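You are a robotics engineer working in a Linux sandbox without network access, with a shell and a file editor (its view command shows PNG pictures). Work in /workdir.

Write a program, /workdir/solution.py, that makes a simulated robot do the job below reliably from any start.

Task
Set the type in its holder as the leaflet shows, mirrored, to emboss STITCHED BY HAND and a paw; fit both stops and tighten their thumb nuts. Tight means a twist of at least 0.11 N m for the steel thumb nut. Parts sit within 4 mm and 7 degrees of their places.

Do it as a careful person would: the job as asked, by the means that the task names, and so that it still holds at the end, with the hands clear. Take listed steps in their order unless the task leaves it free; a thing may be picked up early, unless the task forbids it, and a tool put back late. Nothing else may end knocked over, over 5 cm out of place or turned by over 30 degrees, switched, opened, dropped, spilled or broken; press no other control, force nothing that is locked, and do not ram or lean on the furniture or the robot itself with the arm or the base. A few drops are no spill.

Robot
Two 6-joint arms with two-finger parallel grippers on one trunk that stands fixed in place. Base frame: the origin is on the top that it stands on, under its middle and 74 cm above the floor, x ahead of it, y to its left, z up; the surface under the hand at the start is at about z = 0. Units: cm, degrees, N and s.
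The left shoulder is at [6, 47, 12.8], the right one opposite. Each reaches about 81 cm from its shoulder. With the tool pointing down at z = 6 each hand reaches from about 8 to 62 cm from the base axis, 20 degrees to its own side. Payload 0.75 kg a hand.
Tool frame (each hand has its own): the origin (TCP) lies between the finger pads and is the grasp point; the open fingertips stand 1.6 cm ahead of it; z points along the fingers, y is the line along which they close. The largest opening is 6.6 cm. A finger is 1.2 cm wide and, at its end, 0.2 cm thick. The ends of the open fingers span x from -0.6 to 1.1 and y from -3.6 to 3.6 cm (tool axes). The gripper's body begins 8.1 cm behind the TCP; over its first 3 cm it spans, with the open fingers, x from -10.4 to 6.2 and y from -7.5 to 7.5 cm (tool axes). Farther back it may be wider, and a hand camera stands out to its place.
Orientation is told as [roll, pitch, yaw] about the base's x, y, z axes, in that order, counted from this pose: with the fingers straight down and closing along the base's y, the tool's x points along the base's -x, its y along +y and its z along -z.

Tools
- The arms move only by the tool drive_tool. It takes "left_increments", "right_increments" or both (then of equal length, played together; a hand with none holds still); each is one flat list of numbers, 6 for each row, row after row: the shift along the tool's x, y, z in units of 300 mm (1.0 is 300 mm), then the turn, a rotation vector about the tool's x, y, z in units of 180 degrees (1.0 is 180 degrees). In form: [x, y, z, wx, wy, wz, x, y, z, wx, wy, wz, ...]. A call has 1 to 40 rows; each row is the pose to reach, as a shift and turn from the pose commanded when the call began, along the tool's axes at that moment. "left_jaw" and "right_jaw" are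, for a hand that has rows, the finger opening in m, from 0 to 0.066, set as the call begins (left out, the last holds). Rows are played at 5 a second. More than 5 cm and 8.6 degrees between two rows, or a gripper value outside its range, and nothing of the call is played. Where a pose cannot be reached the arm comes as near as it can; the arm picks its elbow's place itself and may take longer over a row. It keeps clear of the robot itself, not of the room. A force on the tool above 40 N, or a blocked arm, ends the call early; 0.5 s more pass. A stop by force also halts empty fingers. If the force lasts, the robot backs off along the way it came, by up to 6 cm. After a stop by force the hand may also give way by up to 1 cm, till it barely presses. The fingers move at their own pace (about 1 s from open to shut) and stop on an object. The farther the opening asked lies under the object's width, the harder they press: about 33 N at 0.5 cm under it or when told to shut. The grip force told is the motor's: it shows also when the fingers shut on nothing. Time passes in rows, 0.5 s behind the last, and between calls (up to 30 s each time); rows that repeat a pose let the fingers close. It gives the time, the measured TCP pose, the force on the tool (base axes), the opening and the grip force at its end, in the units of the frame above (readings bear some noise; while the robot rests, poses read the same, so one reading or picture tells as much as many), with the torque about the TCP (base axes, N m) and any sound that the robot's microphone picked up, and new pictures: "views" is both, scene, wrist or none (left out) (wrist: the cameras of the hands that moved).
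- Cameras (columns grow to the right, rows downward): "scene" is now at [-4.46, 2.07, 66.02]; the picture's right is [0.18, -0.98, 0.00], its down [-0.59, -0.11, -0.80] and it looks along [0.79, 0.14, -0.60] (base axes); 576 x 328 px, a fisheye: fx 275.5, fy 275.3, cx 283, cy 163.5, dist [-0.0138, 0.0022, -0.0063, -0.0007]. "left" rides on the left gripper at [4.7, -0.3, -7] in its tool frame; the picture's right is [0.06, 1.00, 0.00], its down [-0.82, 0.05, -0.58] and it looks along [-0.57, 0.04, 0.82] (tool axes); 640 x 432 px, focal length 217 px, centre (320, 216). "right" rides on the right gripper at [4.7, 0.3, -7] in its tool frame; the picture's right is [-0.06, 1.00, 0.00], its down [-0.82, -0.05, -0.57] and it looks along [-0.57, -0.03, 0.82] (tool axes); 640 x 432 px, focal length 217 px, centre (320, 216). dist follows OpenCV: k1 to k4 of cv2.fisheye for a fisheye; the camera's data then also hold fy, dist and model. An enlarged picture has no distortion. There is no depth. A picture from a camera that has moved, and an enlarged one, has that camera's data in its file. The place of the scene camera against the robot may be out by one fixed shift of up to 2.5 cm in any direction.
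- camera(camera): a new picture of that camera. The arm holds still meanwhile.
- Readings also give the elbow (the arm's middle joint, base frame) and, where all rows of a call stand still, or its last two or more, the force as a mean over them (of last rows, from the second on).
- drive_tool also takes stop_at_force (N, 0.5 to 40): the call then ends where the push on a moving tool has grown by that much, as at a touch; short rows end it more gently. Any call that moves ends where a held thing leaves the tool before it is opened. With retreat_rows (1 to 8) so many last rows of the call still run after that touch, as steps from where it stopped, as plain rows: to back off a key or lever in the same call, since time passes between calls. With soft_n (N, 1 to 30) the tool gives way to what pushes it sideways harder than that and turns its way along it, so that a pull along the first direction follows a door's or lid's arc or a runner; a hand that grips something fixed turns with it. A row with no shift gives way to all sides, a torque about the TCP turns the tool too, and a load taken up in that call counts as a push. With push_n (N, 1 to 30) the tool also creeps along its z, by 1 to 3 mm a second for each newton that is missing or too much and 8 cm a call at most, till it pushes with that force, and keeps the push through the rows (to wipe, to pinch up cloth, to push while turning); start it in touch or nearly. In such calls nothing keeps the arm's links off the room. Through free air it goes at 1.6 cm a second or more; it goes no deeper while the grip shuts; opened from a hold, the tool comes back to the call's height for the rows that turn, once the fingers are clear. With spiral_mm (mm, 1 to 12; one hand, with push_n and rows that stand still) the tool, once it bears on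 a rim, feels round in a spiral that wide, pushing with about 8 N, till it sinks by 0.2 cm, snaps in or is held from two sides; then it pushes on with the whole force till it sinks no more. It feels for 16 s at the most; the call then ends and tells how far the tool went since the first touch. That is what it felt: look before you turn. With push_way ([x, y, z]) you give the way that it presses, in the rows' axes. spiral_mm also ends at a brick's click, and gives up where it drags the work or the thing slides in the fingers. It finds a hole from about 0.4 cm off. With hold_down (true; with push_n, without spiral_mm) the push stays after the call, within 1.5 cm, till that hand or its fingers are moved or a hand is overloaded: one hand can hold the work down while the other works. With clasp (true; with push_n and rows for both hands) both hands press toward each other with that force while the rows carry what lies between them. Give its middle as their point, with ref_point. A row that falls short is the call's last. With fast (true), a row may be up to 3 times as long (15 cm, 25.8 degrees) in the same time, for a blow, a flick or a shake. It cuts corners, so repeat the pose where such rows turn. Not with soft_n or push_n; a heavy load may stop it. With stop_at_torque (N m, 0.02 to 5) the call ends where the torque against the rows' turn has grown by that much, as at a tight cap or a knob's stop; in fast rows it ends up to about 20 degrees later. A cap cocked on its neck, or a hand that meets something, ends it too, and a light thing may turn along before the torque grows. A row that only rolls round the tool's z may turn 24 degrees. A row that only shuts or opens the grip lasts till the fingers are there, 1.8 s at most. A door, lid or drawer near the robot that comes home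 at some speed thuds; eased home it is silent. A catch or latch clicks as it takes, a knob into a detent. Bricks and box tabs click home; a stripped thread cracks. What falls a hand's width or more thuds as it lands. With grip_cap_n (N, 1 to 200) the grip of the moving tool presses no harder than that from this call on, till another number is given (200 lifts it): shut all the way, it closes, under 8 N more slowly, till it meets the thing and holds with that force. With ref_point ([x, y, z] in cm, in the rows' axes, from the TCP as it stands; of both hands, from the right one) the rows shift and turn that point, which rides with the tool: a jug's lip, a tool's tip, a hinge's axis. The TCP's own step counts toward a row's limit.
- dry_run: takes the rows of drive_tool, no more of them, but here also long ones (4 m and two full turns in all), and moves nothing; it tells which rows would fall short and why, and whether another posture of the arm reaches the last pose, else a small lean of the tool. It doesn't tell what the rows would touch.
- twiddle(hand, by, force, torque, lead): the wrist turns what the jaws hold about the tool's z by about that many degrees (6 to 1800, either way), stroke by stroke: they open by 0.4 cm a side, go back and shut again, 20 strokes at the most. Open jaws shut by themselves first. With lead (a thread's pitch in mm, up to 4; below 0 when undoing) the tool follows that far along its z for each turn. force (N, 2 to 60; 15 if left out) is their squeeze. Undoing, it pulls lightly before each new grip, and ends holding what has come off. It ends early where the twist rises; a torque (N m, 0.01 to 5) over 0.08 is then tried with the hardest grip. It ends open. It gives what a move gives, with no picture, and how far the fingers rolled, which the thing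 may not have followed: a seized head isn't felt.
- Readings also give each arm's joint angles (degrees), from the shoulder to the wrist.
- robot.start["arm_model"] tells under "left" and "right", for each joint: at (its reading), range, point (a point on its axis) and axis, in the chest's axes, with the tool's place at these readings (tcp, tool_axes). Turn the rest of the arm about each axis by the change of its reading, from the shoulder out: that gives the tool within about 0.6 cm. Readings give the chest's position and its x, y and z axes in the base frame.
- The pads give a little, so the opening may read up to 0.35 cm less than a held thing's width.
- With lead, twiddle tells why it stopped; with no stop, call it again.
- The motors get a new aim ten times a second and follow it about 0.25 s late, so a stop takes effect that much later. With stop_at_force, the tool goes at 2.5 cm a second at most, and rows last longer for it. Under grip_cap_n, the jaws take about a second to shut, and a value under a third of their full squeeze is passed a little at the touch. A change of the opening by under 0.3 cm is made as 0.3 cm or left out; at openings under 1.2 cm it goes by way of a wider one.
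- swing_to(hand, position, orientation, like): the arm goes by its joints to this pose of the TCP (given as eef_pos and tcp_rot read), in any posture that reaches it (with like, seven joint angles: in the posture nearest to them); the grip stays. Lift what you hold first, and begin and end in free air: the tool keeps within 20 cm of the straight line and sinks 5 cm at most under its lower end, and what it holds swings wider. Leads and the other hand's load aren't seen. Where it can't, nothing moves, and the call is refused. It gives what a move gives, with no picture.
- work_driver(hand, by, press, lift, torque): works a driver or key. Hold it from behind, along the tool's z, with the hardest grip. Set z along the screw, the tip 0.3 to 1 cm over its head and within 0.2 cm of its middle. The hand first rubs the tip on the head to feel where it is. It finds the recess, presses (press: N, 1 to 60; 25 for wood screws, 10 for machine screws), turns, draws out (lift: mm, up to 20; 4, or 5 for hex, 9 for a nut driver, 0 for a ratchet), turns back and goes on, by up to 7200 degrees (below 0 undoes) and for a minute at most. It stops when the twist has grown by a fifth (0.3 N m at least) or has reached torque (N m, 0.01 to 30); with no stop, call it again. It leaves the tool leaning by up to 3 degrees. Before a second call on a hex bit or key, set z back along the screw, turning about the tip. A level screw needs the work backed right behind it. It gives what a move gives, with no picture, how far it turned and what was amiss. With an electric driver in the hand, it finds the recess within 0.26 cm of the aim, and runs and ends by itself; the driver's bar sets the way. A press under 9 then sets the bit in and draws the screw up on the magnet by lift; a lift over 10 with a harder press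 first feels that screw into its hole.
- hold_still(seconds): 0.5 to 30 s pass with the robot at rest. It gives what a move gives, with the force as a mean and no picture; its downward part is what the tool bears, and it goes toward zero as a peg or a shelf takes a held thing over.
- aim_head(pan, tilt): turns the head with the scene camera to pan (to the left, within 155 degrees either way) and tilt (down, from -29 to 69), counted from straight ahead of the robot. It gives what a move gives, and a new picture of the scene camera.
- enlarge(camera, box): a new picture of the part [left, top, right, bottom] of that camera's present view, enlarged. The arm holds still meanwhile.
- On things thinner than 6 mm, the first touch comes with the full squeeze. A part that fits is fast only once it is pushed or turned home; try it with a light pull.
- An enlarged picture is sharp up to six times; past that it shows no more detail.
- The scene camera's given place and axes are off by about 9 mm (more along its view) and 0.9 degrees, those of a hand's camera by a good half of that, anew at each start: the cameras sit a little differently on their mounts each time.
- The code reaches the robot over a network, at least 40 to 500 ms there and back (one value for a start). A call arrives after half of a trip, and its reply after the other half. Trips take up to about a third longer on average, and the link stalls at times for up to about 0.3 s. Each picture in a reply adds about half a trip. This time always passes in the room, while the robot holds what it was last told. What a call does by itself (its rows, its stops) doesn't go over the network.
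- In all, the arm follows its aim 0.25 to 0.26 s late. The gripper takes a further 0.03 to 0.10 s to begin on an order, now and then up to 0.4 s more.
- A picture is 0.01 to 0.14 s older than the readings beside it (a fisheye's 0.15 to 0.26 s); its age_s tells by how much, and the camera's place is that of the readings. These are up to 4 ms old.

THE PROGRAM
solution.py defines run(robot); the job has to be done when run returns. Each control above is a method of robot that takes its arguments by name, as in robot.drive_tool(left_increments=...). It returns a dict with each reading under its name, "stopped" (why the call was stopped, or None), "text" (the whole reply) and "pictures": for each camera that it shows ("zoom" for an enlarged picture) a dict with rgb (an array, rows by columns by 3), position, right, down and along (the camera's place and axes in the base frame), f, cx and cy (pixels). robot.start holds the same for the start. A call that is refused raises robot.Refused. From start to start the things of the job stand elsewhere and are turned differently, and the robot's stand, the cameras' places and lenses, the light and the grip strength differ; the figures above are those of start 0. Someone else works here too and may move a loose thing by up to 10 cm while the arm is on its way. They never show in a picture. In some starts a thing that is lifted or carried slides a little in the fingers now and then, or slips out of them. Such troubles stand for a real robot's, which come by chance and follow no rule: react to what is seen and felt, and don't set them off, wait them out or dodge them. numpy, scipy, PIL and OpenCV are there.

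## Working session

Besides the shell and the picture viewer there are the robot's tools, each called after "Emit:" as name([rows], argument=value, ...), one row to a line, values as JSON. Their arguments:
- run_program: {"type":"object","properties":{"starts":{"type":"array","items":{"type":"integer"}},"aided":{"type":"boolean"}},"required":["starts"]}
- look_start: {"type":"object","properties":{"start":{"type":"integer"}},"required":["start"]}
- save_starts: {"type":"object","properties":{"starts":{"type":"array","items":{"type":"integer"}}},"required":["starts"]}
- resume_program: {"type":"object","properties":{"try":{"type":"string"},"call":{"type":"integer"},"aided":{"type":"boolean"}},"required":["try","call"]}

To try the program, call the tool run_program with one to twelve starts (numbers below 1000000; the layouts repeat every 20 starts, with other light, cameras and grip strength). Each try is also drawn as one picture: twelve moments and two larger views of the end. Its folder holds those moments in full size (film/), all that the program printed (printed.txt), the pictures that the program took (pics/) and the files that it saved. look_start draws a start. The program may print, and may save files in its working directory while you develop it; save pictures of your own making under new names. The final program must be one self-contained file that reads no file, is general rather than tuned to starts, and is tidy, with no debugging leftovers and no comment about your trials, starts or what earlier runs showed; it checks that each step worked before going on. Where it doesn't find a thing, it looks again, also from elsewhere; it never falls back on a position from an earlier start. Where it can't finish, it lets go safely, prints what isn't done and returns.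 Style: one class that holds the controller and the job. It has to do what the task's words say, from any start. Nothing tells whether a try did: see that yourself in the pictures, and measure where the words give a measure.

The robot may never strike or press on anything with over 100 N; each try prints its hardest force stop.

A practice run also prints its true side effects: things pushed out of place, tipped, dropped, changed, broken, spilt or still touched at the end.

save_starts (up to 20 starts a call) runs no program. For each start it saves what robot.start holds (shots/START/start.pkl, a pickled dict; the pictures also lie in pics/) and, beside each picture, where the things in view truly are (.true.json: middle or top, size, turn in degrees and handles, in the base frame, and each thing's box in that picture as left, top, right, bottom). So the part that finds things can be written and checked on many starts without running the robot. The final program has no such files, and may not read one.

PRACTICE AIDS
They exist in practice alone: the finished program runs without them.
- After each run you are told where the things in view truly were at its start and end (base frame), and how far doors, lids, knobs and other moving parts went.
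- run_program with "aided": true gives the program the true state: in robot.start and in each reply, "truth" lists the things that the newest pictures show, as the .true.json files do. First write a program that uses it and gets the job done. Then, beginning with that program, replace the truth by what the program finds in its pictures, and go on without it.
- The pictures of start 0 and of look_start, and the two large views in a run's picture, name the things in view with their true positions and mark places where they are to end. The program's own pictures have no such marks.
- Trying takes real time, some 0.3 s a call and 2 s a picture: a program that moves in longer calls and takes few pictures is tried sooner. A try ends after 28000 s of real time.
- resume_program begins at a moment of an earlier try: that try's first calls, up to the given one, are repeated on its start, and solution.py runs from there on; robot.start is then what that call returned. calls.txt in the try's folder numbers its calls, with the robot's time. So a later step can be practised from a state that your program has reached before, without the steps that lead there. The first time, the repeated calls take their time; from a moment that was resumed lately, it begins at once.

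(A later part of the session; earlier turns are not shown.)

```bash
cd /workdir; cat src/b4_hold.py src/c_arm.py
```

```text
# ---------------------------------------------------------------- ways to hold a part

def layout():
    """The places in the holder, in the order in which the leaflet fills them."""
    places = []
    for y, row in ROWS:
        ends = WALL - np.cumsum([WIDTHS[kind] for kind in row])
        places += [(kind, shift(end + WIDTHS[kind] / 2, y, BED)) for kind, end in zip(row, ends)]
    places += [(kind, shift(STUD, y, z)) for kind, z in (('stop', BED), ('nut', BED + STOP_TOP)) for y, _ in ROWS]
    return [Record(kind=kind, pose=where, found=None, done=False) for kind, where in places]


def twins(kind):
    """The turns that leave an upright part as it was."""
    step = 30 if kind == 'nut' else 180 if kind in ('I', 'N', 'space') else 360
    return [turn('z', yaw) for yaw in range(0, 360, step)]


def setting_grips(kind):
    """Poses of the hand on a part that leave the fingers room at the part's place."""
    if kind == 'nut':
        return [twin @ shift(z=.35 + TIP) @ DOWN for twin in twins(kind)]
    if kind == 'stop':
        return [shift(1.2, 0, .35 + TIP) @ turn('z', yaw) @ shift(.25) @ DOWN for yaw in (0, 180)]
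    edges = ((180, 1.1), (0, .8))[:1 if kind == 'space' else 2]
    return [shift(WIDTHS[kind] / 2 - edge, 0, 1.15 + TIP) @ turn('z', yaw) @ DOWN for yaw, edge in edges]


def other_grips(part):
    """Poses of the hand on a part that close across its sides, the most upright hand first."""
    axes = [turn('z', yaw)[:3, 0] for yaw in range(0, 360, 30 if part.kind == 'nut' else 90)]
    shape, down, grips = PARTS[part.kind], -part.pose[2, :3], []
    sinkings = [sunk for sunk in (.25, 0, -.25, -.5) if np.ptp(shape.corners @ down) / 2 + sunk > .15]
    for tilt, sunk in product((0, 15, -15, 30, -30, 43, -43, 47, -47), sinkings):
        for axis in axes + [np.array([0, 0, 1]), np.array([0, 0, -1])]:
            if abs(axis @ down) < .6:
                across = np.cross(axis, down) / np.linalg.norm(np.cross(axis, down))
                grips.append(pose(np.c_[across, axis, np.cross(across, axis)], shape.middle)
                             @ turn('y', tilt) @ shift(-.25, 0, sunk - TIP))
    return grips


def girth(kind, grip):
    """The width of a part between the fingers."""
    return np.ptp(PARTS[kind].corners @ grip[:3, 1])


def disorder(kind, where):
    """How many quarter turns a part is from standing upright."""
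    quarters = round(lean(where) / 90)
    return quarters % 2 if kind in ('stop', 'nut') else quarters


def resting_poses(kind):
    """The ways in which a part can rest on a top at its origin, the upright ones first."""
    poses = []
    for axis, angle in (('x', 0), ('x', 90), ('x', -90), ('y', 90), ('y', -90), ('x', 180)):
        corners = carry(turn(axis, angle), PARTS[kind].corners)
        poses.append(shift(*-corners.mean(0)[:2], -corners[:, 2].min()) @ turn(axis, angle))
    return sorted(poses, key=lambda where: disorder(kind, where))


JOINTS = [0, 1, 3, 4, 5, 6]
CRUISE, REACH, TIGHT = 7.5, 57.3, .11
STATIONS = ((30.5, 38), (43, 38), (42, 16), (30.5, 16))


def raised(hand):
    """A pose of the hand lifted to where a load passes over all the parts."""
    return shift(z=max(CRUISE - hand[2, 3], 0)) @ hand


class Typesetter:
    """The controller of both arms, what their cameras have seen, and the job."""

    def __init__(self, robot):
        self.robot = robot
        self.arms = [self.make_arm('left', 1), self.make_arm('right', -1)]
        self.take(robot.start)
        self.busy = self.arms[0]
        self.holder, self.places = None, layout()
        self.sightings, self.furniture, self.parts = [], [], []

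    # ------------------------------------------------------------ kinematics

    def make_arm(self, name, side):
        start = self.robot.start
        spec, picture = start['arm_model'][name], start['pictures'][name]
        chest = np.array(start['chest position'])
        axes = np.array(spec['axis'])[JOINTS]
        camera = Rotation.from_matrix(np.c_[picture['right'], picture['down'], picture['along']])
        return Record(
            name=name, side=side, rest=np.array(spec['at'])[JOINTS],
            limits=np.array(spec['range'])[JOINTS].T,
            points=np.array(spec['point'])[JOINTS] + chest,
            axes=axes / np.linalg.norm(axes, axis=1)[:, None],
            tool=pose(Rotation.from_matrix(np.transpose(spec['tool_axes'])).as_matrix(),
                      spec['tcp'] + chest),
            lens=Record(f=picture['f'], centre=np.array([picture['cx'], picture['cy']]),
                        size=np.array(picture['rgb'].shape[1::-1])),
            mount=inverse(self.read_pose(start, name)) @ pose(camera.as_matrix(), picture['position']),
            sense=np.sign(axes[5] @ spec['tool_axes'][2]), zero=np.zeros(6), way=np.ones(6), bias=np.zeros(6), slack=np.ones(6),
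            cast=np.zeros(2), aim=None, jaw=6.6, load=None)

    @staticmethod
    def read_pose(reply, name):
        rot = Rotation.from_euler('xyz', reply[name + '_tcp_rot'], degrees=True).as_matrix()
        return pose(rot, reply[name + '_eef_pos']) @ DOWN

    @staticmethod
    def forward(arm, angles):
        """The tool's pose at these joint angles, and its motion for a degree of each joint."""
        chain, axes, points = np.eye(4), [], []
        for axis, point, angle in zip(arm.axes, arm.points, np.radians(angles - arm.rest)):
            axes.append(chain[:3, :3] @ axis)
            points.append(carry(chain, point))
            rot = cv2.Rodrigues(axis * angle)[0]
            chain = chain @ pose(rot, point - rot @ point)
        tool = chain @ arm.tool
        return tool, np.radians(np.c_[np.cross(axes, tool[:3, 3] - points), axes].T)

    def solve(self, arm, goal, angles):
        """Joint angles near the given ones that bring the tool to the goal, or None."""
        for _ in range(25):
            tool, motion = self.forward(arm, angles)
            miss = np.r_[goal[:3, 3] - tool[:3, 3], untwist(goal @ inverse(tool))[3:]]
            if np.abs(miss).max() < 2e-4:
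                return angles
            step = np.linalg.lstsq(motion, miss, rcond=1e-9)[0]
            angles = angles + step * min(1, 20 / np.abs(step).max())
        return None

    def posture(self, arm, goal):
        """The elbow-up joint angles for a pose, well inside the joints' ranges, or None."""
        wrist = carry(goal, (0, 0, -20)) - arm.points[1]
        if not 15 < np.linalg.norm(wrist) < 60.2:
            return None
        waist = -arm.side * np.degrees(np.arctan2(wrist[1], wrist[0]))
        roll = waist + arm.side * heading(goal @ DOWN)
        angles = self.solve(arm, goal, np.array([waist, 10, 90, 0, 80, roll]))
        if angles is None:
            return None
        angles[5] = (angles[5] + 180) % 360 - 180
        inside = (angles - arm.zero > arm.limits[0] + 5) & (angles - arm.zero < arm.limits[1] - 5)
        return angles if inside.all() and angles[4] > 15 else None

    def take(self, reply):
        """Note where a reply says that the arms are."""
        for arm in self.arms:
            rounded = np.array(reply[arm.name + '_joint angles'])[JOINTS]
            exact = self.solve(arm, self.read_pose(reply, arm.name), rounded)
            arm.read = exact if exact is not None and np.abs(exact - rounded).max() < .5 else rounded
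            arm.gap = reply[arm.name + '_finger_gap']
            arm.twist = -self.read_pose(reply, arm.name)[:3, 2] @ reply[arm.name + '_wrist_torque']
        return reply

    def tool(self, arm):
        return self.forward(arm, arm.read + arm.zero)[0]

    # ------------------------------------------------------------ motion

    def lag(self, arm, angles):
        """How far each joint rests from its command: sag under gravity, and friction's dead band."""
        tool = self.forward(arm, angles)[0]
        out = np.linalg.norm((carry(tool, (0, 0, -15)) - arm.points[1])[:2])
        sag = np.array([0, .029 * out, .3, 0, 0, 0])
        band = np.array([.18, .3 + .018 * out, .48, .2, .32, .2])
        return sag + arm.bias - arm.way * band * arm.slack

    def swing(self, arm, angles):
        """Go through free air by an absolute command, after which the commanded pose is known."""
        aim = angles - arm.zero
        goal = self.forward(arm, aim)[0] @ DOWN
        self.take(self.robot.swing_to(
            hand=arm.name, position=goal[:3, 3].tolist(), like=np.insert(aim, 2, 0).tolist(),
            orientation=Rotation.from_matrix(goal[:3, :3]).as_euler('xyz', degrees=True).tolist()))
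        arm.aim, arm.bias = aim, np.zeros(6)

    def line(self, arm, angles, goal, pace):
        """Joint angles, row by row, that ease the tool along a straight line to the goal."""
        end = self.posture(arm, goal)
        if end is None:
            raise RuntimeError('a pose is out of reach')
        start = self.forward(arm, angles)[0]
        length = max(np.linalg.norm(goal[:3, 3] - start[:3, 3]) / pace,
                     np.abs(end - angles).max() / (2 * pace + 2))
        count = int(np.ceil(length + min(length, 1)))
        steps = np.minimum(np.minimum(np.arange(count) + 1, count - np.arange(count)), 2)
        path = []
        for part in np.cumsum(steps)[:-1] / steps.sum():
            guess = angles + part * (end - angles)
            between = self.forward(arm, guess)[0]
            between[:3, 3] = start[:3, 3] + part * (goal[:3, 3] - start[:3, 3])
            exact = self.solve(arm, between, guess)
            path.append(guess if exact is None else exact)
        return path + [end]

    def move(self, arm, *goals, pace=3.8, jaw=None, touching=False):
        """Lead the tool through these poses, commanding each joint across its dead band."""
        first = last = arm.read + arm.zero
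        path = [first]
        for goal in goals:
            path += self.line(arm, path[-1], goal, pace)
        aims = [arm.aim]
        for angles in path[1:]:
            turning = np.abs(angles - last) > .04
            arm.way = np.where(turning, np.sign(angles - last), arm.way)
            last = np.where(turning, angles, last)
            aim = angles - arm.zero - self.lag(arm, angles)
            row = untwist(inverse(self.forward(arm, aims[-1])[0]) @ self.forward(arm, aim)[0])
            pieces = int(max(np.linalg.norm(row[:3]) / 4.8, np.linalg.norm(row[3:]) / .145)) + 1
            aims += list(np.linspace(aims[-1], aim, pieces + 1)[1:])
        self.play(arm, aims[1:], jaw)
        if arm.stopped:
            raise RuntimeError(arm.stopped)
        if not touching:
            miss = np.clip(arm.read + arm.zero - path[-1], -.6, .6) * (np.abs(path[-1] - first) > .25)
            arm.bias += .5 * miss
            arm.slack = np.clip(arm.slack - .1 * miss * arm.way, .6, 1.5)

    def play(self, arm, aims, jaw=None, **options):
        """Send joint commands as rows of the tool; after a stop the command is only roughly known."""
        if jaw is not None:
            arm.jaw = jaw
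        for k in range(0, len(aims), 40):
            origin = inverse(self.forward(arm, arm.aim)[0])
            rows = [untwist(origin @ self.forward(arm, aim)[0]) / np.repeat([30, np.pi], 3)
                    for aim in aims[k:k + 40]]
            arm.stopped = self.take(self.robot.drive_tool(**options, **{
                arm.name + '_increments': np.ravel(rows).tolist(), arm.name + '_jaw': arm.jaw / 100}))['stopped']
            arm.aim = arm.read.copy() if arm.stopped else aims[k:k + 40][-1]
            if arm.stopped:
                return

    def set_jaw(self, arm, opening):
        self.play(arm, [arm.aim], opening)
        if arm.stopped:
            raise RuntimeError(arm.stopped)

    def settle(self, arm, goal, tolerance, tries=2):
        """Move again while the tool rests farther than this from its goal."""
        for _ in range(tries):
            if np.linalg.norm((self.tool(arm) - goal)[:3, 3]) > tolerance:
                self.move(arm, goal)

    # ------------------------------------------------------------ pictures

    def camera(self, arm):
        return self.tool(arm) @ arm.mount

    def picture(self, arm, middle=None, zoom=1.):
        """A picture of the hand's camera, enlarged round a pixel if one is given."""
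        if middle is None or zoom < 1.15:
            taken = self.robot.camera(camera=arm.name)['pictures'][arm.name]
        else:
            half = arm.lens.size / 2 / min(zoom, 6)
            middle = np.clip(middle, half, arm.lens.size - half)
            taken = self.robot.enlarge(
                camera=arm.name, box=[int(round(v)) for v in (*(middle - half), *(middle + half))])
            taken = taken['pictures']['zoom']
        return Record(rgb=taken['rgb'], f=taken['f'], centre=np.array([taken['cx'], taken['cy']]),
                      camera=self.camera(arm), cast=arm.cast, blurred={})

    def close_up(self, arm, point, span):
        """A picture that shows about `span` cm round a point."""
        local = carry(inverse(self.camera(arm)), point)
        pixels = span * arm.lens.f * np.linalg.norm(local) / local[2] ** 2
        return self.picture(arm, project(arm.lens, local), arm.lens.size[1] / pixels)

    def overlook(self, arm, point, height, yaw=0., back=0.):
        """A reachable tool pose whose camera sees the point from this height, clear of the fingers."""
        inward = (arm.points[1] - point) * [1, 1, 0]
        inward /= np.linalg.norm(inward)
        for extra in range(0, 30, 3):
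            eye = point + [0, 0, height] + (back + extra) * inward
            hand = turn('z', yaw) @ DOWN
            ray, want = hand[:3, :3] @ [-.17, 0, .985], (point - eye) / np.linalg.norm(point - eye)
            hand = twist(np.r_[0, 0, 0, np.cross(ray, want)]) @ hand
            hand[:3, 3] = eye - hand[:3, :3] @ arm.mount[:3, 3]
            if self.posture(arm, hand) is not None and self.clearance(hand, 6.6) > 1:
                return hand
        raise RuntimeError('there is no way to look at %s' % np.round(point))

    def roll(self, arm, degrees, pace, **options):
        """Turn the hand clockwise about its own axis, as far as the wrist allows."""
        end = np.r_[arm.aim[:5], np.clip(arm.aim[5] + arm.sense * degrees, -168, 168)]
        count = int(abs(end - arm.aim)[5] / pace) + 1
        self.play(arm, list(np.linspace(arm.aim, end, count + 1)[1:]), **options)

    def slacken(self, arm):
        """Command the middle of each joint's dead band, so that the hand neither pushes nor pulls."""
        arm.way = np.zeros(6)
        self.play(arm, [arm.read - self.lag(arm, arm.read + arm.zero)])

    def regain(self, arm):
        """Rise from wherever a stop has left the hand, and command it absolutely again."""
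        for _ in range(3):
            try:
                self.move(arm, shift(z=1) @ raised(self.tool(arm)), pace=2, touching=True)
                break
            except RuntimeError:
                continue
        self.swing(arm, arm.read + arm.zero - self.lag(arm, arm.read + arm.zero))
```

```bash
cd /workdir; cat src/d_calibrate.py src/e_survey.py src/f_plan.py
```

```text
    # ------------------------------------------------------------ calibration

    def calibrate_mount(self, arm):
        """Find where the camera truly sits on the hand from the outlines of the fingers."""
        lever = np.eye(6)
        lever[:3, :3] = lever[3:, 3:] = arm.mount[:3, :3]
        lever[:3, 3:] = np.cross(arm.mount[:3, 3], arm.mount[:3, :3].T).T
        looseness = lever @ np.diag([.5, .5, .7, .01, .01, .01]) ** 2 @ lever.T
        looks = []
        for jaw, zoom, reach in ((6.6, 1, .8), (6.6, 2, .3), (4.2, 3, .2), (2.2, 3, .2), (3.2, 2, .1)):
            if jaw != arm.jaw:
                self.set_jaw(arm, jaw)
                self.take(self.robot.hold_still(seconds=.5))
            view = self.picture(arm, arm.lens.centre, zoom)
            if zoom == 1:
                arm.cast = colour_cast(view.rgb[:len(view.rgb) // 2])
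            view.camera, view.rgb = np.eye(4), np.minimum(view.rgb, 110)
            looks.append((view, finger_model(arm.gap), reach))
        for offset in [np.zeros(3), *np.random.default_rng(0).normal(0, (.4, .4, .7), (40, 3))]:
            hand, prior, covers = shift(*offset) @ inverse(arm.mount), looseness, []
            for view, fingers, reach in looks:
                found = fit(view, fingers, hand, prior, reach=reach, tries=60)
                hand, prior, covers = found.pose, 1.5 * found.cov, covers + [found.cover]
            if np.mean(covers) > .75:
                arm.mount = inverse(hand)
                return
        raise RuntimeError('the %s camera does not make out its fingers' % arm.name)

    def spot_holder(self, arm):
        """Find the holder anywhere in front of the robot, and which way round it lies."""
        evidence = chart([self.picture(arm)], 1.2, lambda red, blue: np.sign(blue + .1))
        evidence[:, int((47 - BENCH[0] + BENCH_HALF[0]) * CHART_SCALE):] = 0
        guess = best_rectangle(evidence, (19, 9.4), range(0, 180, 5))
        found = search(self.close_up(arm, guess[:3, 3], 24), HOLDER,
                       [guess @ turn('z', yaw) @ shift(x) for yaw in (0, 180) for x in (-1.2, 0, 1.2)],
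                       spread(1., 1., 3, 4), self.in_hand(arm), 1.5, 150)
        if found.cover < .4:
            raise RuntimeError('the holder is not to be seen')
        self.holder = level(found.pose)

    def sight(self, sighting, doubt):
        """Measure the holder in a kept picture, starting from the present calibration."""
        arm, view = sighting.arm, sighting.view
        hand = self.forward(arm, sighting.read + arm.zero)[0]
        view.camera = hand @ arm.mount
        found = search(view, HOLDER, [self.holder @ shift(doubt * x) for x in (-1.2, 0, 1.2)],
                       doubt ** 2 * spread(1., 1., 3, 4), [(finger_model(6.6), hand)], 1.5 * doubt, 100)
        sighting.seen = inverse(view.camera) @ found.pose
        error = 4 * found.cov + spread(.06, .06, .12, .12)
        sighting.weight = np.linalg.cholesky(np.linalg.inv(error)).T * (found.cover > .4)

    def adjust_zeros(self):
        """Find the joints' zero errors that best explain all sightings of the holder."""
        def misses(x):
            zeros, holder = {'left': x[:6], 'right': x[6:12]}, shift(*x[12:14]) @ turn('z', x[14])
            out = [x[:12] / np.tile([1.2, .6, .6, 2.5, 1.5, 2.5], 2)]
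            for s in self.sightings:
                camera = self.forward(s.arm, s.read + zeros[s.arm.name])[0] @ s.arm.mount
                out.append(s.weight @ untwist(inverse(camera @ s.seen) @ holder))
            return np.concatenate(out)

        x = np.r_[self.arms[0].zero, self.arms[1].zero, self.holder[:2, 3], heading(self.holder)]
        result = least_squares(misses, x, loss='soft_l1', f_scale=2, max_nfev=15)
        self.arms[0].zero, self.arms[1].zero = result.x[:6], result.x[6:12]
        self.holder = shift(*result.x[12:14]) @ turn('z', result.x[14])

    def calibrate_joints(self, arm):
        """Look at the holder from all round to learn by how much the joints' readings are off."""
        views = ((26, 0, 0), (18, -60, 0), (18, 60, 0), (17, 0, 14), (30, 40, 18), (17, -40, 9))
        sightings = []
        for (height, yaw, back), doubt in zip(views, (1, 1, .7, .4, .4, .4)):
            self.move(arm, self.overlook(arm, self.holder[:3, 3] + [0, 0, 1], height, yaw, back))
            sightings.append(Record(arm=arm, read=arm.read, view=self.close_up(arm, self.holder[:3, 3], 21)))
            self.sight(sightings[-1], doubt)
            self.sightings.append(sightings[-1])
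            self.adjust_zeros()
        for doubt in (.4, .25):
            for sighting in sightings:
                self.sight(sighting, doubt)
            self.adjust_zeros()

    # ------------------------------------------------------------ what stands where

    def pieces(self, but=None):
        """The model and the pose of each part, loose or in its place."""
        return ([(PARTS[part.kind], part.pose) for part in self.parts if part is not but]
                + [(PARTS[place.kind], self.holder @ place.found) for place in self.places
                   if place.found is not None and place is not but])

    def fixtures(self):
        return [(TRUNK, np.eye(4)), (HOLDER, self.holder)] + self.furniture

    def in_hand(self, arm):
        """What hides things from a hand's camera: the fingers and their load."""
        hand = self.tool(arm)
        held = [(PARTS[arm.load.kind], hand @ inverse(arm.load.grip))] if arm.load else []
        return [(finger_model(arm.gap), hand)] + held

    def covers(self, arm, point):
        """What may hide some of a part that lies at a point."""
        others = [(shape, where) for shape, where in self.pieces() if distance(carry(where, shape.middle), point) > .8]
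        return self.in_hand(arm) + around(others + self.fixtures()[1:], point, 4)

    def ground(self, point):
        """The height of the top under a point: that of a board, or of the mat."""
        return BOARD_TOP * any(shape is BOARD and depth(shape, where, [(*point[:2], .4)]) < .1
                               for shape, where in self.furniture)

    def map_furniture(self, views):
        """Find the leaflet's stand and the two boards in the survey's pictures."""
        evidence = chart(views, 0, lambda red, blue: 1. * (blue > -.1) - (red < -.09))
        evidence[:, :int((45 - BENCH[0] + BENCH_HALF[0]) * CHART_SCALE)] = -1
        self.furniture = [(LEAFLET, best_rectangle(evidence, (3, 42), np.arange(-10, 10, .5)) @ shift(-1.5))]
        evidence = chart(views, BOARD_TOP, lambda red, blue: 1. * (red > 0) * (blue < -.12) - (red < -.08) * (blue < 0))
        for side in (1, -1):
            half = evidence * (side * (np.arange(len(evidence)) - len(evidence) / 2) > 0)[:, None]
            board = best_rectangle(half, (27, 25), range(-20, 21))
            for view in views:
                if side * view.camera[1, 3] > 0 and view.camera[0, 3] > board[0, 3]:
                    board = level(fit(view, BOARD, board, spread(.3, .01, .01, .5), reach=.5).pose)
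            self.furniture.append((BOARD, board))

    def examine(self, arm, point):
        """Recognise what lies at a point, if the camera has the whole of it in sight."""
        view = self.close_up(arm, point, 7)
        covers = [(shape, where) for shape, where in self.covers(arm, point) if shape is not BOARD]
        part = recognise(view, point, self.ground(point), covers)
        if part is None or part.score < .6:
            return None
        corners = carry(part.pose, PARTS[part.kind].corners)
        pixels = outline(view, corners)
        into = inverse(covers[0][1])
        if (pixels < 0).any() or (pixels > view.rgb.shape[1::-1]).any() or hidden(
                carry(into, corners), carry(into, view.camera[:3, 3]), covers[0][0].hulls).mean() > .1:
            return None
        return part

    def scan(self, arm, view, near=None):
        """Note the parts in a picture that are not known yet, or only those near a point."""
        mask = metal(view)
        scale = view.f / view.camera[2, 3]
        doubtful = [part.pose for part in self.parts if part.score < .8]
        for shape, where in self.fixtures() + self.pieces() + self.in_hand(arm):
            for body in () if shape is BOARD or shape is TRUNK or any(where is other for other in doubtful) else shape.bodies:
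                blank(mask, view, carry(where, body), .4 * scale)
        mask = cv2.morphologyEx(mask, cv2.MORPH_OPEN, np.ones((int(.2 * scale) + 1,) * 2))
        for _ in range(20):
            _, density, _, pixel = cv2.minMaxLoc(cv2.GaussianBlur(mask.astype(np.float32), (0, 0), .5 * scale))
            if density < .25:
                return
            cv2.circle(mask, pixel, int(scale), 0, -1)
            point = on_plane(view, pixel, 1.4)[0]
            if not (8 < point[0] < 60 and abs(point[1]) < 56) or near is not None and distance(point, near) > 7:
                continue
            part = self.examine(arm, point)
            if part is not None:
                blank(mask, view, carry(part.pose, PARTS[part.kind].corners), .4 * scale)
                rivals = [other for other in self.parts if distance(centre(other), centre(part)) < 1.4]
                self.note(max(rivals + [part], key=lambda one: one.score))

    def note(self, part):
        """Keep a part in mind, instead of whatever was thought to lie there."""
        self.parts = [other for other in self.parts if distance(centre(other), centre(part)) >= 1.4] + [part]

    def forget(self, part):
        self.parts = [other for other in self.parts if other is not part]

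    # ------------------------------------------------------------ planning

    def clearance(self, hand, gap, but=None):
        """How far the gripper stays from the bench and from what stands on it."""
        gripper = gripper_model(round(gap, 1))
        near = around(self.fixtures() + self.pieces(but), hand[:, 3], 20)
        return min(carry(hand, gripper.corners)[:, 2].min(),
                   *(separation(gripper, hand, shape, where) for shape, where in near))

    def reaches(self, arm, hand):
        """Whether an arm can come down to a pose from the height at which it travels."""
        return all(self.posture(arm, where) is not None for where in (raised(hand), hand))

    def pick_up(self, arm, part, where, grip):
        """How an arm would take a part with this grip, and the room that it has; None if it cannot reach."""
        hand, width = where @ grip, girth(part.kind, grip)
        if hand[2, 2] > -.6 or not self.reaches(arm, hand):
            return None
        for play in (.6, .4, .25):
            room = min(self.clearance(hand, width + 2 * play, part), .6 * play)
            if room > .5 * play:
                break
        return Record(arm=arm, pose=where, grip=grip, opening=width + 2 * play, room=room, goal=None)

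    def plan_setting(self, part, place):
        """The best way to take a part straight to its place, or None."""
        if part.kind != place.kind or lean(part.pose) > 35:
            return None
        options = []
        for arm in self.arms:
            for rank, grip in enumerate(setting_grips(part.kind)):
                goal = self.holder @ place.pose @ grip
                if not self.reaches(arm, goal) or self.clearance(goal, girth(part.kind, grip) + .4, part) < .1:
                    continue
                for plan in (self.pick_up(arm, part, part.pose @ twin, grip) for twin in twins(part.kind)):
                    if plan and plan.room > .14:
                        roll = abs(self.posture(arm, goal)[5] - self.posture(arm, plan.pose @ grip)[5])
                        away = distance(goal[:, 3], arm.points[1]) + distance(plan.pose[:, 3], arm.points[1])
                        options.append((plan.room - roll / 4000 - away / 500 - .05 * rank, plan))
                if part.kind == 'nut':
                    break
        return max(options, key=lambda option: option[0])[1] if options else None

    def free_spots(self, part):
        """Points on the mat and the boards with room round them, the roomiest first."""
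        taken = np.vstack([centre(other) for other in self.parts if other is not part]
                          + [carry(self.holder, box(np.linspace(-9, 9, 7), (-4, 0, 4), (0,)))])
        spots = []
        for x, y in product(range(14, 42, 2), range(-34, 35, 2)):
            heights = {self.ground(point) for point in ring(x, y, 0, 3.5, 6)}
            room = np.linalg.norm(taken[:, :2] - (x, y), axis=1).min()
            if len(heights) == 1 and room > 4.5 and all(distance((x, y), arm.points[1]) > 25 for arm in self.arms):
                spots.append((min(room, 11) - distance((x, y), centre(part)) / 30, (x, y, heights.pop())))
        return [point for _, point in sorted(spots, reverse=True)]

    def put_down(self, arm, part, grip, rest, spots, useful=lambda where: True):
        """A pose at one of the spots in which an arm can set down a part so held, or None."""
        hand, gap = rest @ grip, girth(part.kind, grip) + 1.2
        if hand[2, 2] > -.6 or abs(hand[2, 1]) > .3 or carry(hand, gripper_model(2.).corners)[:, 2].min() < .1:
            return None
        for spot in [spot for spot in spots if distance(spot, arm.points[1]) < 55][:12:3]:
            goals = [shift(*spot) @ turn('z', yaw) @ rest for yaw in range(0, 360, 30)]
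            for goal in sorted(goals, key=lambda goal: (goal @ grip)[0, 0]):
                if self.reaches(arm, goal @ grip) and self.clearance(goal @ grip, gap, part) > .1 and useful(goal):
                    return goal
        return None

    def plan_shift(self, part, spots, rests, least, useful=lambda where: True):
        """A way to set a part down elsewhere in one of these resting poses, with this much room, or None."""
        arms = sorted(self.arms, key=lambda arm: distance(arm.points[1], centre(part)))
        failures = 0
        for grip, arm in product(other_grips(part), arms):
            fitting = [rest for rest in rests if (rest @ grip)[2, 2] < -.6]
            plan = fitting and self.pick_up(arm, part, part.pose, grip)
            for rest in fitting if plan and plan.room >= least and failures < 12 else ():
                plan.goal = self.put_down(arm, part, grip, rest, spots, useful)
                if plan.goal is not None:
                    return plan
                failures += 1
        return None

    def plan(self, part, place):
        """The next step for a part: to its place, or upright, or to where one of these can be done."""
        def promising(where):
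            actual, part.pose = part.pose, where
            step = self.plan_shift(part, spots, better, .12) if better else self.plan_setting(part, place)
            part.pose = actual
            return step is not None

        spots, now = self.free_spots(part), disorder(part.kind, part.pose)
        shared = [spot for spot in spots if all(distance(spot, arm.points[1]) < 55 for arm in self.arms)]
        better = [rest for rest in resting_poses(part.kind) if disorder(part.kind, rest) < now]
        alike = [rest for rest in resting_poses(part.kind) if disorder(part.kind, rest) == now]
        plan = self.plan_setting(part, place) or self.plan_shift(part, spots, better, .12)
        for least in (.3, .2, .1, 0, -.1, -.2):
            plan = (plan or self.plan_shift(part, spots if better else shared, alike, least, promising)
                    or self.plan_shift(part, spots, alike, least))
        if not plan:
            raise RuntimeError('the fingers cannot get at the %s' % part.kind)
        return plan
```

```bash
cd /workdir; cat src/g_handle.py src/h_job.py; cat dev/harness.py dev/build.py dev/tr.sh dev/show.py dev/ed.py
```

```text
    # ------------------------------------------------------------ handling

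    def park(self, arm):
        goal = shift(26, 38 * arm.side, 22) @ DOWN
        if distance(self.tool(arm)[:, 3], goal[:, 3]) > 3:
            self.travel(arm, goal)

    def travel(self, arm, goal, jaw=None):
        """Go to a pose at a safe height, turning clear of the leaflet, the trunk and the other arm."""
        if arm is not self.busy:
            self.park(self.busy)
            self.busy = arm
        high = [raised(self.tool(arm)), raised(goal)]
        inner = [shift(np.clip(end[0, 3], 19, 41) - end[0, 3]) @ end for end in high]
        if np.linalg.norm(untwist(inverse(high[0]) @ high[1])[3:]) < .3:
            inner = []
        path = [self.tool(arm)]
        for step in [high[0], *inner, high[1]]:
            if self.posture(arm, step) is not None and all(abs(step - end).max() > .2 for end in (path[-1], goal)):
                path.append(step)
        self.move(arm, *path[1:], goal, jaw=jaw)

    def inspect(self, part):
        """Look at a part and its neighbours from near by; return it as it is now, or None if it has gone."""
        point = centre(part)
        arm = min(self.arms, key=lambda arm: distance(arm.points[1], point))
        self.travel(arm, self.overlook(arm, point, 15, back=2), 6.6)
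        self.forget(part)
        seen = self.examine(arm, point)
        if seen is not None:
            self.note(seen)
        self.scan(arm, self.close_up(arm, point, 22), point)
        if seen is not None and seen.kind in PLAIN:
            if part.kind in GLYPHS:
                turns = [seen.pose @ spun(seen.kind, 'x', angle) for angle in range(0, 360, 90)]
                seen.pose = max(turns, key=lambda where: where[:3, 2] @ part.pose[:3, 2])
            self.find_face(arm, seen)
        return seen

    def find_face(self, arm, part):
        """Look at a lying piece of type from its sides until its letter shows."""
        turns = [part.pose @ spun(part.kind, 'x', angle) for angle in (0, 180, 90, 270)]
        unseen = []
        for where in sorted((where for where in turns if lean(where) > 35), key=lambda where: lean(where) > 125):
            yaw = np.degrees(np.arctan2(-where[1, 2], -where[0, 2]))
            hands = [shift(*centre(part)[:2], CRUISE) @ turn('z', yaw + aside) @ shift(-8) @ DOWN
                     for aside in (0, 20, -20)]
            hands = [hand for hand in hands if self.reaches(arm, hand) and self.clearance(hand, 6.6) > 1]
            if lean(where) > 125 or not hands:
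                unseen.append(where)
                continue
            self.travel(arm, hands[0])
            letter = read_side(self.close_up(arm, centre(part), 6), where, self.covers(arm, centre(part)))
            if letter is not None:
                part.kind, part.pose, part.score = letter.kind, letter.pose, letter.score
                return
        part.pose = unseen[0] if unseen else part.pose

    def fetch(self, part, plan):
        """Take a part, aiming anew from just above it, and see how it sits in the fingers."""
        arm = plan.arm
        self.travel(arm, shift(z=3.2) @ plan.pose @ plan.grip, max(plan.opening, 4.2))
        found = fit(self.close_up(arm, centre(part), 6), PARTS[part.kind], plan.pose,
                    spread(.3, .2, 1 if part.rests else 4, 4, plan.pose), self.covers(arm, centre(part)), .6, 60)
        if found.cover < .4:
            raise RuntimeError('the %s is not where it was' % part.kind)
        hand = (level(found.pose, found.pose[2, 3]) if lean(plan.pose) < 4 else found.pose) @ plan.grip
        self.move(arm, shift(z=2.4) @ hand, jaw=plan.opening)
        self.move(arm, hand, pace=1.2)
        self.settle(arm, hand, .15, 1)
        self.set_jaw(arm, 0)
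        width = girth(part.kind, plan.grip)
        if not width - .55 < arm.gap < width + .3:
            raise RuntimeError('the fingers did not close on the %s' % part.kind)
        self.forget(part)
        arm.load = Record(kind=part.kind, grip=plan.grip)
        self.move(arm, raised(hand), pace=2.5)
        self.see_load(arm)

    def see_load(self, arm):
        """Measure how the load sits in the fingers."""
        hand, load = self.tool(arm), arm.load
        shape, guess = PARTS[load.kind], hand @ inverse(load.grip)
        if arm.gap < girth(load.kind, load.grip) - .55:
            raise RuntimeError('the %s has slipped out of the fingers' % load.kind)
        view = self.close_up(arm, carry(guess, shape.middle), shape.size.max() + 2)
        lever = np.kron(np.eye(2), load.grip[:3, :3])
        lever[:3, 3:] = np.cross(carry(load.grip, (.25, 0, TIP)), load.grip[:3, :3].T).T
        for doubt in (1, 3):
            prior = lever @ np.diag([.2 * doubt, .05, .2 * doubt, .02, .06 * doubt, .01]) ** 2 @ lever.T
            found = fit(view, shape, guess, prior, self.in_hand(arm)[:1], .35 * doubt, 40 * doubt)
            if found.cover > .5:
                load.grip = inverse(found.pose) @ hand
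                return
        raise RuntimeError('the %s is not to be seen in the fingers' % load.kind)

    def see_holder(self, arm):
        """Measure where the holder is for this arm in its present posture."""
        covers = self.in_hand(arm) + around(self.pieces(), self.holder[:, 3], 12)
        view = self.picture(arm)
        found = fit(view, HOLDER, level(self.holder), spread(.25, .25, .8, 1), covers, .5, 60)
        if found.cover < .4:
            raise RuntimeError('the holder is not where it was')
        self.holder = found.pose

    def let_go(self, arm):
        """Open the fingers a little and rise; return the pose in which the load was left."""
        hand = self.tool(arm)
        load, arm.load = arm.load, None
        self.set_jaw(arm, girth(load.kind, load.grip) + .8)
        self.move(arm, raised(hand), pace=2)
        return hand @ inverse(load.grip)

    def set_aside(self, arm, goal):
        """Set the load down on the bench."""
        kind = arm.load.kind
        self.travel(arm, shift(z=2.5) @ goal @ arm.load.grip)
        self.see_load(arm)
        self.move(arm, shift(z=.8) @ goal @ arm.load.grip, pace=1.5)
        self.move(arm, goal @ arm.load.grip, pace=.5, touching=True)
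        self.note(Record(kind=kind, pose=self.let_go(arm), rests=True, score=1.))

    def line_up(self, arm, place, aside, heights):
        """Bring the load over its place in steps, measuring it and the holder before each."""
        def goal(height):
            return self.holder @ place.pose @ shift(aside, 0, height) @ arm.load.grip

        self.travel(arm, goal(heights[0]))
        for height in heights[1:]:
            self.see_load(arm)
            self.see_holder(arm)
            self.move(arm, goal(height), pace=1.2)
        self.see_load(arm)
        self.see_holder(arm)
        self.settle(arm, goal(heights[-1]), .1)

    def set_type(self, arm, place):
        """Lower a piece of type into its channel and slide it up to its neighbour."""
        self.line_up(arm, place, -.35, (3.2, 1.15))
        home = self.holder @ place.pose
        self.move(arm, home @ shift(-.35, 0, .05) @ arm.load.grip, pace=.5, touching=True)
        self.move(arm, home @ shift(.08, 0, .05) @ arm.load.grip, pace=.2, touching=True)
        return self.let_go(arm)

    def set_stop(self, arm, place):
        """Thread a stop on its stud."""
        self.line_up(arm, place, -.04, (3.2, 2.2))
        self.feel_for_stud(arm, place, 1.4, 1.65)
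        self.move(arm, self.holder @ place.pose @ shift(z=.05) @ arm.load.grip, pace=.4, touching=True)
        return self.let_go(arm)

    def set_nut(self, arm, place):
        """Put a nut on its stud and give it a first turn."""
        grips = [twin @ arm.load.grip for twin in twins('nut')]
        postures = [self.posture(arm, self.holder @ place.pose @ grip) for grip in grips]
        arm.load.grip = grips[np.argmin([np.inf if q is None else arm.sense * q[5] for q in postures])]
        self.line_up(arm, place, 0, (2.6, 1.3))
        self.feel_for_stud(arm, place, .5, .85)
        self.roll(arm, 340, 16)
        if arm.stopped:
            raise RuntimeError(arm.stopped)
        return self.let_go(arm)

    def check(self, arm, place, left):
        """See whether the part that was just let go sits in its place; if not it counts as loose again."""
        place.found = inverse(self.holder) @ left
        offset = self.see_fitted(arm, place)
        if offset is None or (abs(offset[:3, 3]) > (.3, .2, 1 if place.kind == 'nut' else .3)).any() or lean(offset) > 6:
            self.note(Record(kind=place.kind, pose=self.holder @ place.found, rests=False, score=1.))
            place.found = None
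            raise RuntimeError('the %s does not sit in its place' % place.kind)
        place.done = place.kind != 'nut'

    def feel_for_stud(self, arm, place, low, high):
        """Lower the load to one height over its place, and try again unless it gets below the other."""
        for _ in range(5):
            self.move(arm, self.holder @ place.pose @ shift(z=low) @ arm.load.grip, pace=.25, touching=True)
            self.see_load(arm)
            self.see_holder(arm)
            if (inverse(self.holder @ place.pose) @ self.tool(arm) @ inverse(arm.load.grip))[2, 3] < high:
                return
            self.move(arm, shift(z=1.6) @ self.tool(arm), pace=.8)
            self.line_up(arm, place, 0, (high + 1.6, high + .5))
        raise RuntimeError('the %s does not go on its stud' % place.kind)

    def see_fitted(self, arm, place):
        """Measure how a part sits in the holder; return its offset from its place, None if it is not seen."""
        self.see_holder(arm)
        guess, shape = self.holder @ place.found, PARTS[place.kind]
        prior = spread(.2, .1, 2, 2)
        if place.kind == 'nut':
            guess, prior = self.holder @ shift(z=place.found[2, 3] - place.pose[2, 3]) @ place.pose, spread(.04, .3, 1, 1)
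        point = carry(guess, shape.middle)
        found = fit(self.close_up(arm, point, shape.size.max() + 3), shape, guess, prior, self.covers(arm, point), .4, 40)
        if found.cover < .45:
            return None
        place.found = inverse(self.holder) @ found.pose
        return inverse(place.pose) @ place.found

    def tighten(self, place):
        """Turn a started nut down stroke by stroke, until the wrist reads a twist well over TIGHT."""
        home = self.holder @ place.pose
        arm = min(self.arms, key=lambda arm: distance(arm.points[1], home[:, 3]))
        if arm is not self.busy or distance(self.tool(arm)[:, 3], home[:, 3]) > 1:
            self.travel(arm, raised(shift(*home[:3, 3]) @ DOWN), 3.2)
        for _ in range(14):
            self.roll(arm, -340, 23)
            offset = self.see_fitted(arm, place)
            if offset is None:
                place.found = None
                raise RuntimeError('the nut is not on its stud')
            height = max(offset[2, 3], 0)
            hand = shift(*carry(self.holder @ place.pose, (0, 0, height + .35 + TIP))) @ turn('z', heading(self.tool(arm) @ DOWN)) @ DOWN
            self.move(arm, shift(z=1.5) @ hand, hand, pace=1.2, jaw=3.2)
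            self.slacken(arm)
            self.set_jaw(arm, 0)
            if not 1.5 < arm.gap < 2.3:
                raise RuntimeError('the fingers did not close on the nut')
            self.roll(arm, 340, 23 if height > .3 else 7, stop_at_torque=.15)
            halted = arm.stopped
            for _ in range(10 if halted or arm.twist > .15 else 0):
                if arm.twist < 2 * TIGHT and arm.gap > 1.5:
                    self.roll(arm, 2, 1)
            place.done = arm.twist >= 2 * TIGHT and height < .3
            self.play(arm, [arm.aim], 3.2)
            if place.done or halted:
                self.regain(arm)
            if place.done:
                return
        raise RuntimeError('the nut does not get tight')

    def workable(self, holder, reach):
        """Whether each open place is within this reach of a shoulder, with room to turn the nuts."""
        places = [holder @ place.pose for place in self.places if not place.done]
        leaflet, wrists = self.furniture[0], [carry(holder, ring(STUD, y, 13, 11.5)) for y, _ in ROWS]
        return depth(*leaflet, np.vstack(wrists)) > 0 and all(
            min(distance(where[:, 3], arm.points[1]) for arm in self.arms) < reach for where in places)

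    def draw_holder(self):
        """Draw the holder a little nearer by its middle rail."""
        others = self.furniture + [(PARTS[part.kind], part.pose) for part in self.parts]
        steps = sorted(product(np.arange(-4, 4.1, .5), repeat=2), key=np.linalg.norm)
        goals = (shift(*step) @ level(self.holder) for step in steps)
        goal = next((goal for goal in goals if self.workable(goal, REACH - .7) and all(
            separation(HOLDER, goal, *other) > .4 for other in around(others, goal[:, 3], 11))), None)
        grips = [shift(x, 0, BED + .25 + TIP) @ turn('z', yaw) @ DOWN for x in (0, 2, -2, 4, 6, -3.5) for yaw in (0, 180)]
        for grip, arm in product(grips, self.arms) if goal is not None else ():
            if all(self.reaches(arm, where @ grip) and self.clearance(where @ grip, 3.4) > .1 for where in (self.holder,)):
                self.travel(arm, raised(self.holder @ grip), 3.6)
                self.see_holder(arm)
                self.move(arm, self.holder @ grip, pace=1.2)
                self.set_jaw(arm, 0)
                self.move(arm, goal @ grip, pace=.4, touching=True)
                self.holder = level(self.tool(arm) @ inverse(grip))
                self.slacken(arm)
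                self.set_jaw(arm, 3.4)
                self.move(arm, raised(self.tool(arm)), pace=2)
                self.see_holder(arm)
                return

    # ------------------------------------------------------------ the job

    def prepare(self):
        """Calibrate both arms, and find the holder, the furniture and the parts."""
        for arm in self.arms:
            self.swing(arm, self.posture(arm, shift(26, 38 * arm.side, 22) @ DOWN))
        for arm in self.arms:
            self.travel(arm, shift(12, 20 * arm.side, 13) @ DOWN)
            self.calibrate_mount(arm)
            self.travel(arm, shift(32, 4 * arm.side, 20) @ turn('y', -8) @ DOWN, 6.6)
            self.map_furniture([self.picture(arm)])
            self.spot_holder(arm)
            self.calibrate_joints(arm)
        self.map_furniture([self.picture(arm, (320, 0), 2.3) for arm in self.stations(STATIONS)])
        self.survey(STATIONS)

    def stations(self, points):
        """Take each arm in turn to these points on its side of the bench."""
        for arm in sorted(self.arms, key=lambda arm: arm is not self.busy):
            for x, y in points:
                self.travel(arm, shift(x, y * arm.side, 23) @ DOWN, 6.6)
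                yield arm

    def survey(self, points):
        for arm in self.stations(points):
            self.scan(arm, self.picture(arm, (320, 0), 2.3))

    def advance(self, place):
        """Do the next thing that brings the right part nearer to a place."""
        if place.found is not None:
            return self.tighten(place)
        fitting = [part for part in self.parts if part.kind == place.kind]
        unread = [part for part in self.parts if part.kind in PLAIN and place.kind not in ('stop', 'nut')]
        if not fitting + unread:
            self.survey(STATIONS)
            raise RuntimeError('the %s was not in sight' % place.kind)
        part = self.inspect(max(fitting or unread, key=lambda part: part.score - lean(part.pose) / 90))
        if part is None or part.kind != place.kind and lean(part.pose) < 45:
            return
        plan = self.plan(part, place)
        self.fetch(part, plan)
        if plan.goal is not None:
            self.set_aside(plan.arm, plan.goal)
        else:
            action = {'stop': self.set_stop, 'nut': self.set_nut}.get(place.kind, self.set_type)
            self.check(plan.arm, place, action(plan.arm, place))

    def recover(self):
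        """Get the working arm free, and rid of its load, after a setback."""
        arm = self.busy
        load, hand = arm.load, self.tool(arm)
        if load is None or arm.gap < girth(load.kind, load.grip) - .55:
            arm.load, arm.jaw = None, min(max(arm.gap + 1, 3.2), 6.6)
        self.regain(arm)
        if arm.load:
            part = Record(kind=load.kind, pose=hand @ inverse(load.grip))
            for rest in resting_poses(load.kind):
                goal = self.put_down(arm, part, load.grip, rest, self.free_spots(part))
                if goal is not None:
                    return self.set_aside(arm, goal)
        elif load:
            point = carry(hand, (0, 0, TIP)) * [1, 1, 0]
            self.travel(arm, self.overlook(arm, point, 22, back=2), 6.6)
            self.scan(arm, self.close_up(arm, point, 30))

    def run(self):
        self.prepare()
        for _ in range(3):
            if not self.workable(self.holder, REACH):
                self.draw_holder()
        setbacks = 0
        for place in self.places:
            while not place.done and setbacks < 8:
                try:
                    self.advance(place)
                except RuntimeError as setback:
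                    print('Setback:', setback)
                    setbacks += 1
                    self.recover()
        self.park(self.busy)

import pickle, time, traceback, sys, glob
np.set_printoptions(precision=2, suppress=True, linewidth=200)
class Proxy:
    def __init__(s, robot): s.r = robot; s.start = robot.start; s.n = 0; s.clock = 0; s.Refused = robot.Refused; s.last = robot.start; s.truth = {}
    def __getattr__(s, name):
        def call(**kw):
            s.n += 1
            r = getattr(s.r, name)(**kw); s.clock = r.get('clock', s.clock)
            if 'left_force' in r: s.last = r
            if r.get('stopped'): say('STOP', name, r['stopped'])
            if 'sound' in r['text'] or 'heard' in r['text']: say('SOUND', [l for l in r['text'].split('\n') if 'sound' in l or 'heard' in l])
            s.seen = r.get('truth')
            return r
        return call
D = None
def say(*a, loud=False):
    line = '%4d %5.0f ' % (D.robot.n, D.robot.clock) + ' '.join(str(x) for x in a)
    open('trace.txt', 'a').write(line + '\n')
    if loud: sys.stdout.write(line + '\n')
def print(*a): say(*a, loud=OPT.get('loud', False))
def p6(m):
    v = untwist(m); return np.r_[v[:3], np.degrees(v[3:])]
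_fit = fit
def fit(view, shape, guess, prior, covers=(), reach=.4, tries=24):
    f = _fit(view, shape, guess, prior, covers, reach, tries)
    if hasattr(view, 'entry'):
        name = next((k for k, v in PARTS.items() if v is shape), 'holder' if shape is HOLDER else None)
        if name: view.entry['fits'].append((name, guess, f.pose, f.cover))
    D.lastfit = f; return f
class Dev(Typesetter):
    def __init__(s, robot):
        global D; D = s
        s.log = []; s.moves = []; s.states = {}; s.truth = robot.start.get('truth'); s.robot = Proxy(robot)
        if OPT.get('resume'):
            run, call = OPT['resume']
            s.__dict__.update(pickle.loads(pickle.load(open(glob.glob('/workdir/runs/' + run)[0] + '/log.pkl', 'rb'))['states'][call])); s.robot.n = call
            s.furniture = [(dict(L=LEAFLET, B=BOARD)[k], w) for k, w in s.furniture]
        else: super().__init__(s.robot)
    def prepare(s):
        if not OPT.get('resume'): super().prepare(); say('parts', ['%s:%.2f%s' % (p.kind, p.score, '' if lean(p.pose) < 5 else '@%d' % lean(p.pose)) for p in s.parts])
        if OPT.get('only'): s.places = [p for i, p in enumerate(s.places) if i in OPT['only']]
    def advance(s, place):
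        d = {k: v for k, v in s.__dict__.items() if k not in ('log', 'moves', 'states', 'robot', 'sightings', 'lastfit')}
        d['furniture'] = [('L' if k is LEAFLET else 'B', w) for k, w in s.furniture]; d['sightings'] = []
        s.states[s.robot.n] = pickle.dumps(d); say('== advance', place.kind); s.dump()
        super().advance(place)
    def picture(s, arm, middle=None, zoom=1.):
        v = super().picture(arm, middle, zoom); fr = sys._getframe(1)
        while fr.f_code.co_name in ('close_up', 'picture', '<listcomp>'): fr = fr.f_back
        v.entry = dict(tag=fr.f_code.co_name, by=fr.f_back.f_code.co_name, n=s.robot.n, jpg=cv2.imencode('.jpg', v.rgb, [1, 95])[1], f=v.f, centre=v.centre, camera=v.camera, arm=arm.name, read=arm.read, gap=arm.gap, tool=s.tool(arm), fits=[], truth=s.robot.seen, holder=s.holder)
        s.log.append(v.entry); return v
    def move(s, arm, *goals, **kw):
        super().move(arm, *goals, **kw); s.moves.append((arm.name, (s.tool(arm) - goals[-1])[:3, 3], arm.bias.copy(), arm.slack.copy()))
        if kw.get('touching'): say('  touch: miss(holder axes)', s.holder[:3, :3].T @ s.moves[-1][1], 'F', s.robot.last[arm.name + '_force'])
    def examine(s, arm, point):
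        p = super().examine(arm, point); s.log[-1].update(point=point, ground=s.ground(point), result=p and dict(p.__dict__))
        say('  examine', point, p and '%s %.2f lean %d rests %d %s' % (p.kind, p.score, lean(p.pose), p.rests, centre(p))); return p
    def inspect(s, part):
        p = super().inspect(part); say(' inspect', part.kind, '->', p and '%s %.2f lean %d %s' % (p.kind, p.score, lean(p.pose), centre(p))); return p
    def plan(s, part, place):
        t = time.process_time(); p = super().plan(part, place)
        say(' plan', p.arm.name, 'tilt %.0f' % (180 - lean(p.pose @ p.grip)), 'room %.2f open %.1f' % (p.room, p.opening), 'goal', None if p.goal is None else '%s lean %d' % (p.goal[:3, 3], lean(p.goal)), 'cpu %.1f' % (time.process_time() - t)); return p
    def see_load(s, arm):
        g = arm.load.grip; super().see_load(arm); say('  load', p6(g @ inverse(arm.load.grip)), 'c%.2f gap %.2f' % (s.lastfit.cover, arm.gap))
    def see_holder(s, arm):
        h = s.holder; super().see_holder(arm); say('  holder', p6(inverse(h) @ s.holder), 'c%.2f' % s.lastfit.cover, 'z %.2f lean %.1f' % (s.holder[2, 3], lean(s.holder)))
    def see_fitted(s, arm, place):
        o = super().see_fitted(arm, place); say(' fitted', place.kind, None if o is None else p6(o), 'c%.2f' % s.lastfit.cover); return o
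    def roll(s, arm, *a, **kw):
        super().roll(arm, *a, **kw); say('  roll', a, 'twist %.2f gap %.2f q %.1f' % (arm.twist, arm.gap, arm.read[5]), s.tool(arm)[:3, 3])
    def draw_holder(s):
        h = s.holder; super().draw_holder(); say('drawn', (s.holder - h)[:2, 3], round(heading(s.holder) - heading(h), 1))
    def dump(s):
        pickle.dump(dict(log=s.log, moves=s.moves, arms=s.arms, holder=s.holder, truth=s.truth, states=s.states), open('log.pkl', 'wb'))
def run(robot):
    t0 = time.time(); d = Dev(robot)
    try: d.run()
    except Exception: print(traceback.format_exc()[-900:])
    finally: d.dump(); say('real', round(time.time() - t0), 'cpu', round(time.process_time()), 'done', sum(p.done for p in d.places), loud=True)
import sys
parts='_head a_geom b_models b2_see b3_know b4_hold c_arm d_calibrate e_survey f_plan g_handle h_job'.split()
s=''.join(open('/workdir/src/%s.py'%p).read() for p in parts)
if len(sys.argv)>1 and sys.argv[1]=='final':
    s+='\n\ndef run(robot):\n    Typesetter(robot).run()\n'
else:
    s+='\n\nOPT=dict(%s)\n'%','.join(sys.argv[1:])+open('/workdir/dev/harness.py').read()
compile(s,'solution.py','exec')
open('/workdir/solution.py','w').write(s)
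#!/bin/bash
# tr.sh RUNGLOB [lines before] [max setbacks]
for d in /workdir/runs/$1; do echo "--- $(basename $d)"; grep -E -m ${3:-20} -B${2:-0} 'Setback|Traceback|Error' $d/trace.txt | cut -c1-170; done
"""show.py RUN n0 n1 [cols w] [tags]: logged pictures between two calls with the fits drawn"""
from core import *
D=pickle.load(open(glob.glob('/workdir/runs/%s'%sys.argv[1])[0]+'/log.pkl','rb'))
n0,n1=int(sys.argv[2]),int(sys.argv[3]); cols,w=(int(sys.argv[4]),int(sys.argv[5])) if len(sys.argv)>5 else (4,480); tags=sys.argv[6:]
ims=[];lab=[]
for l in D['log']:
    if n0<=l['n']<=n1 and (not tags or l['tag'] in tags):
        v=Record(rgb=cv2.imdecode(l['jpg'],1),f=l['f'],centre=l['centre'],camera=l['camera'],blurred={})
        im=v.rgb[...,::-1].copy(); t=''
        if l.get('result'): r=l['result']; draw(v,PARTS[r['kind']],r['pose'],im=im); t='%s %.2f'%(r['kind'],r['score'])
        elif l['fits'] and l['tag']!='examine':
            name,g,p,c=l['fits'][-1] if l['tag']!='find_face' else max(l['fits'],key=lambda f:f[3]); draw(v,HOLDER if name=='holder' else PARTS[name],p,im=im); t='%s %.2f'%(name,c)
        ims.append(im); lab.append('%d %s %s'%(l['n'],l['tag'],t))
sheet(ims,'/workdir/tmp/a.png',cols,w,lab); print(len(ims))
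import os,re
os.chdir('/workdir')
def sub(f,a,b):
    f='src/%s.py'%f if '/' not in f else f
    s=open(f).read(); assert a in s,(f,a); open(f,'w').write(s.replace(a,b,1))
def put(f,text):
    """replace (or append) each def in text, by name"""
    f='src/%s.py'%f; s=open(f).read(); text=text.strip('\n')+'\n'
    ind=re.match(r' *',text).group(0)
    for chunk in re.split(r'\n+(?=%sdef )'%ind,text):
        name=re.match(r' *def (\w+)',chunk).group(1); chunk=chunk.rstrip('\n')+'\n'
        m=re.search(r'^%sdef %s\(.*\n(?:(?:%s .*)?\n)*'%(ind,name,ind),s,re.M)
        if m:
            old=m.group(0); tail=old[len(old.rstrip('\n'))+1:]
            s=s[:m.start()]+chunk+tail+s[m.end():]
        else: s=s.rstrip('\n')+'\n'+('\n' if ind else '\n\n')+chunk
    open(f,'w').write(s)
def drop(f,name):
    f='src/%s.py'%f; s=open(f).read()
    m=re.search(r'^( *)def %s\(.*\n(?:(?:\1 .*)?\n)*'%name,s,re.M); assert m,name
    open(f,'w').write(s[:m.start()]+s[m.end():])
```

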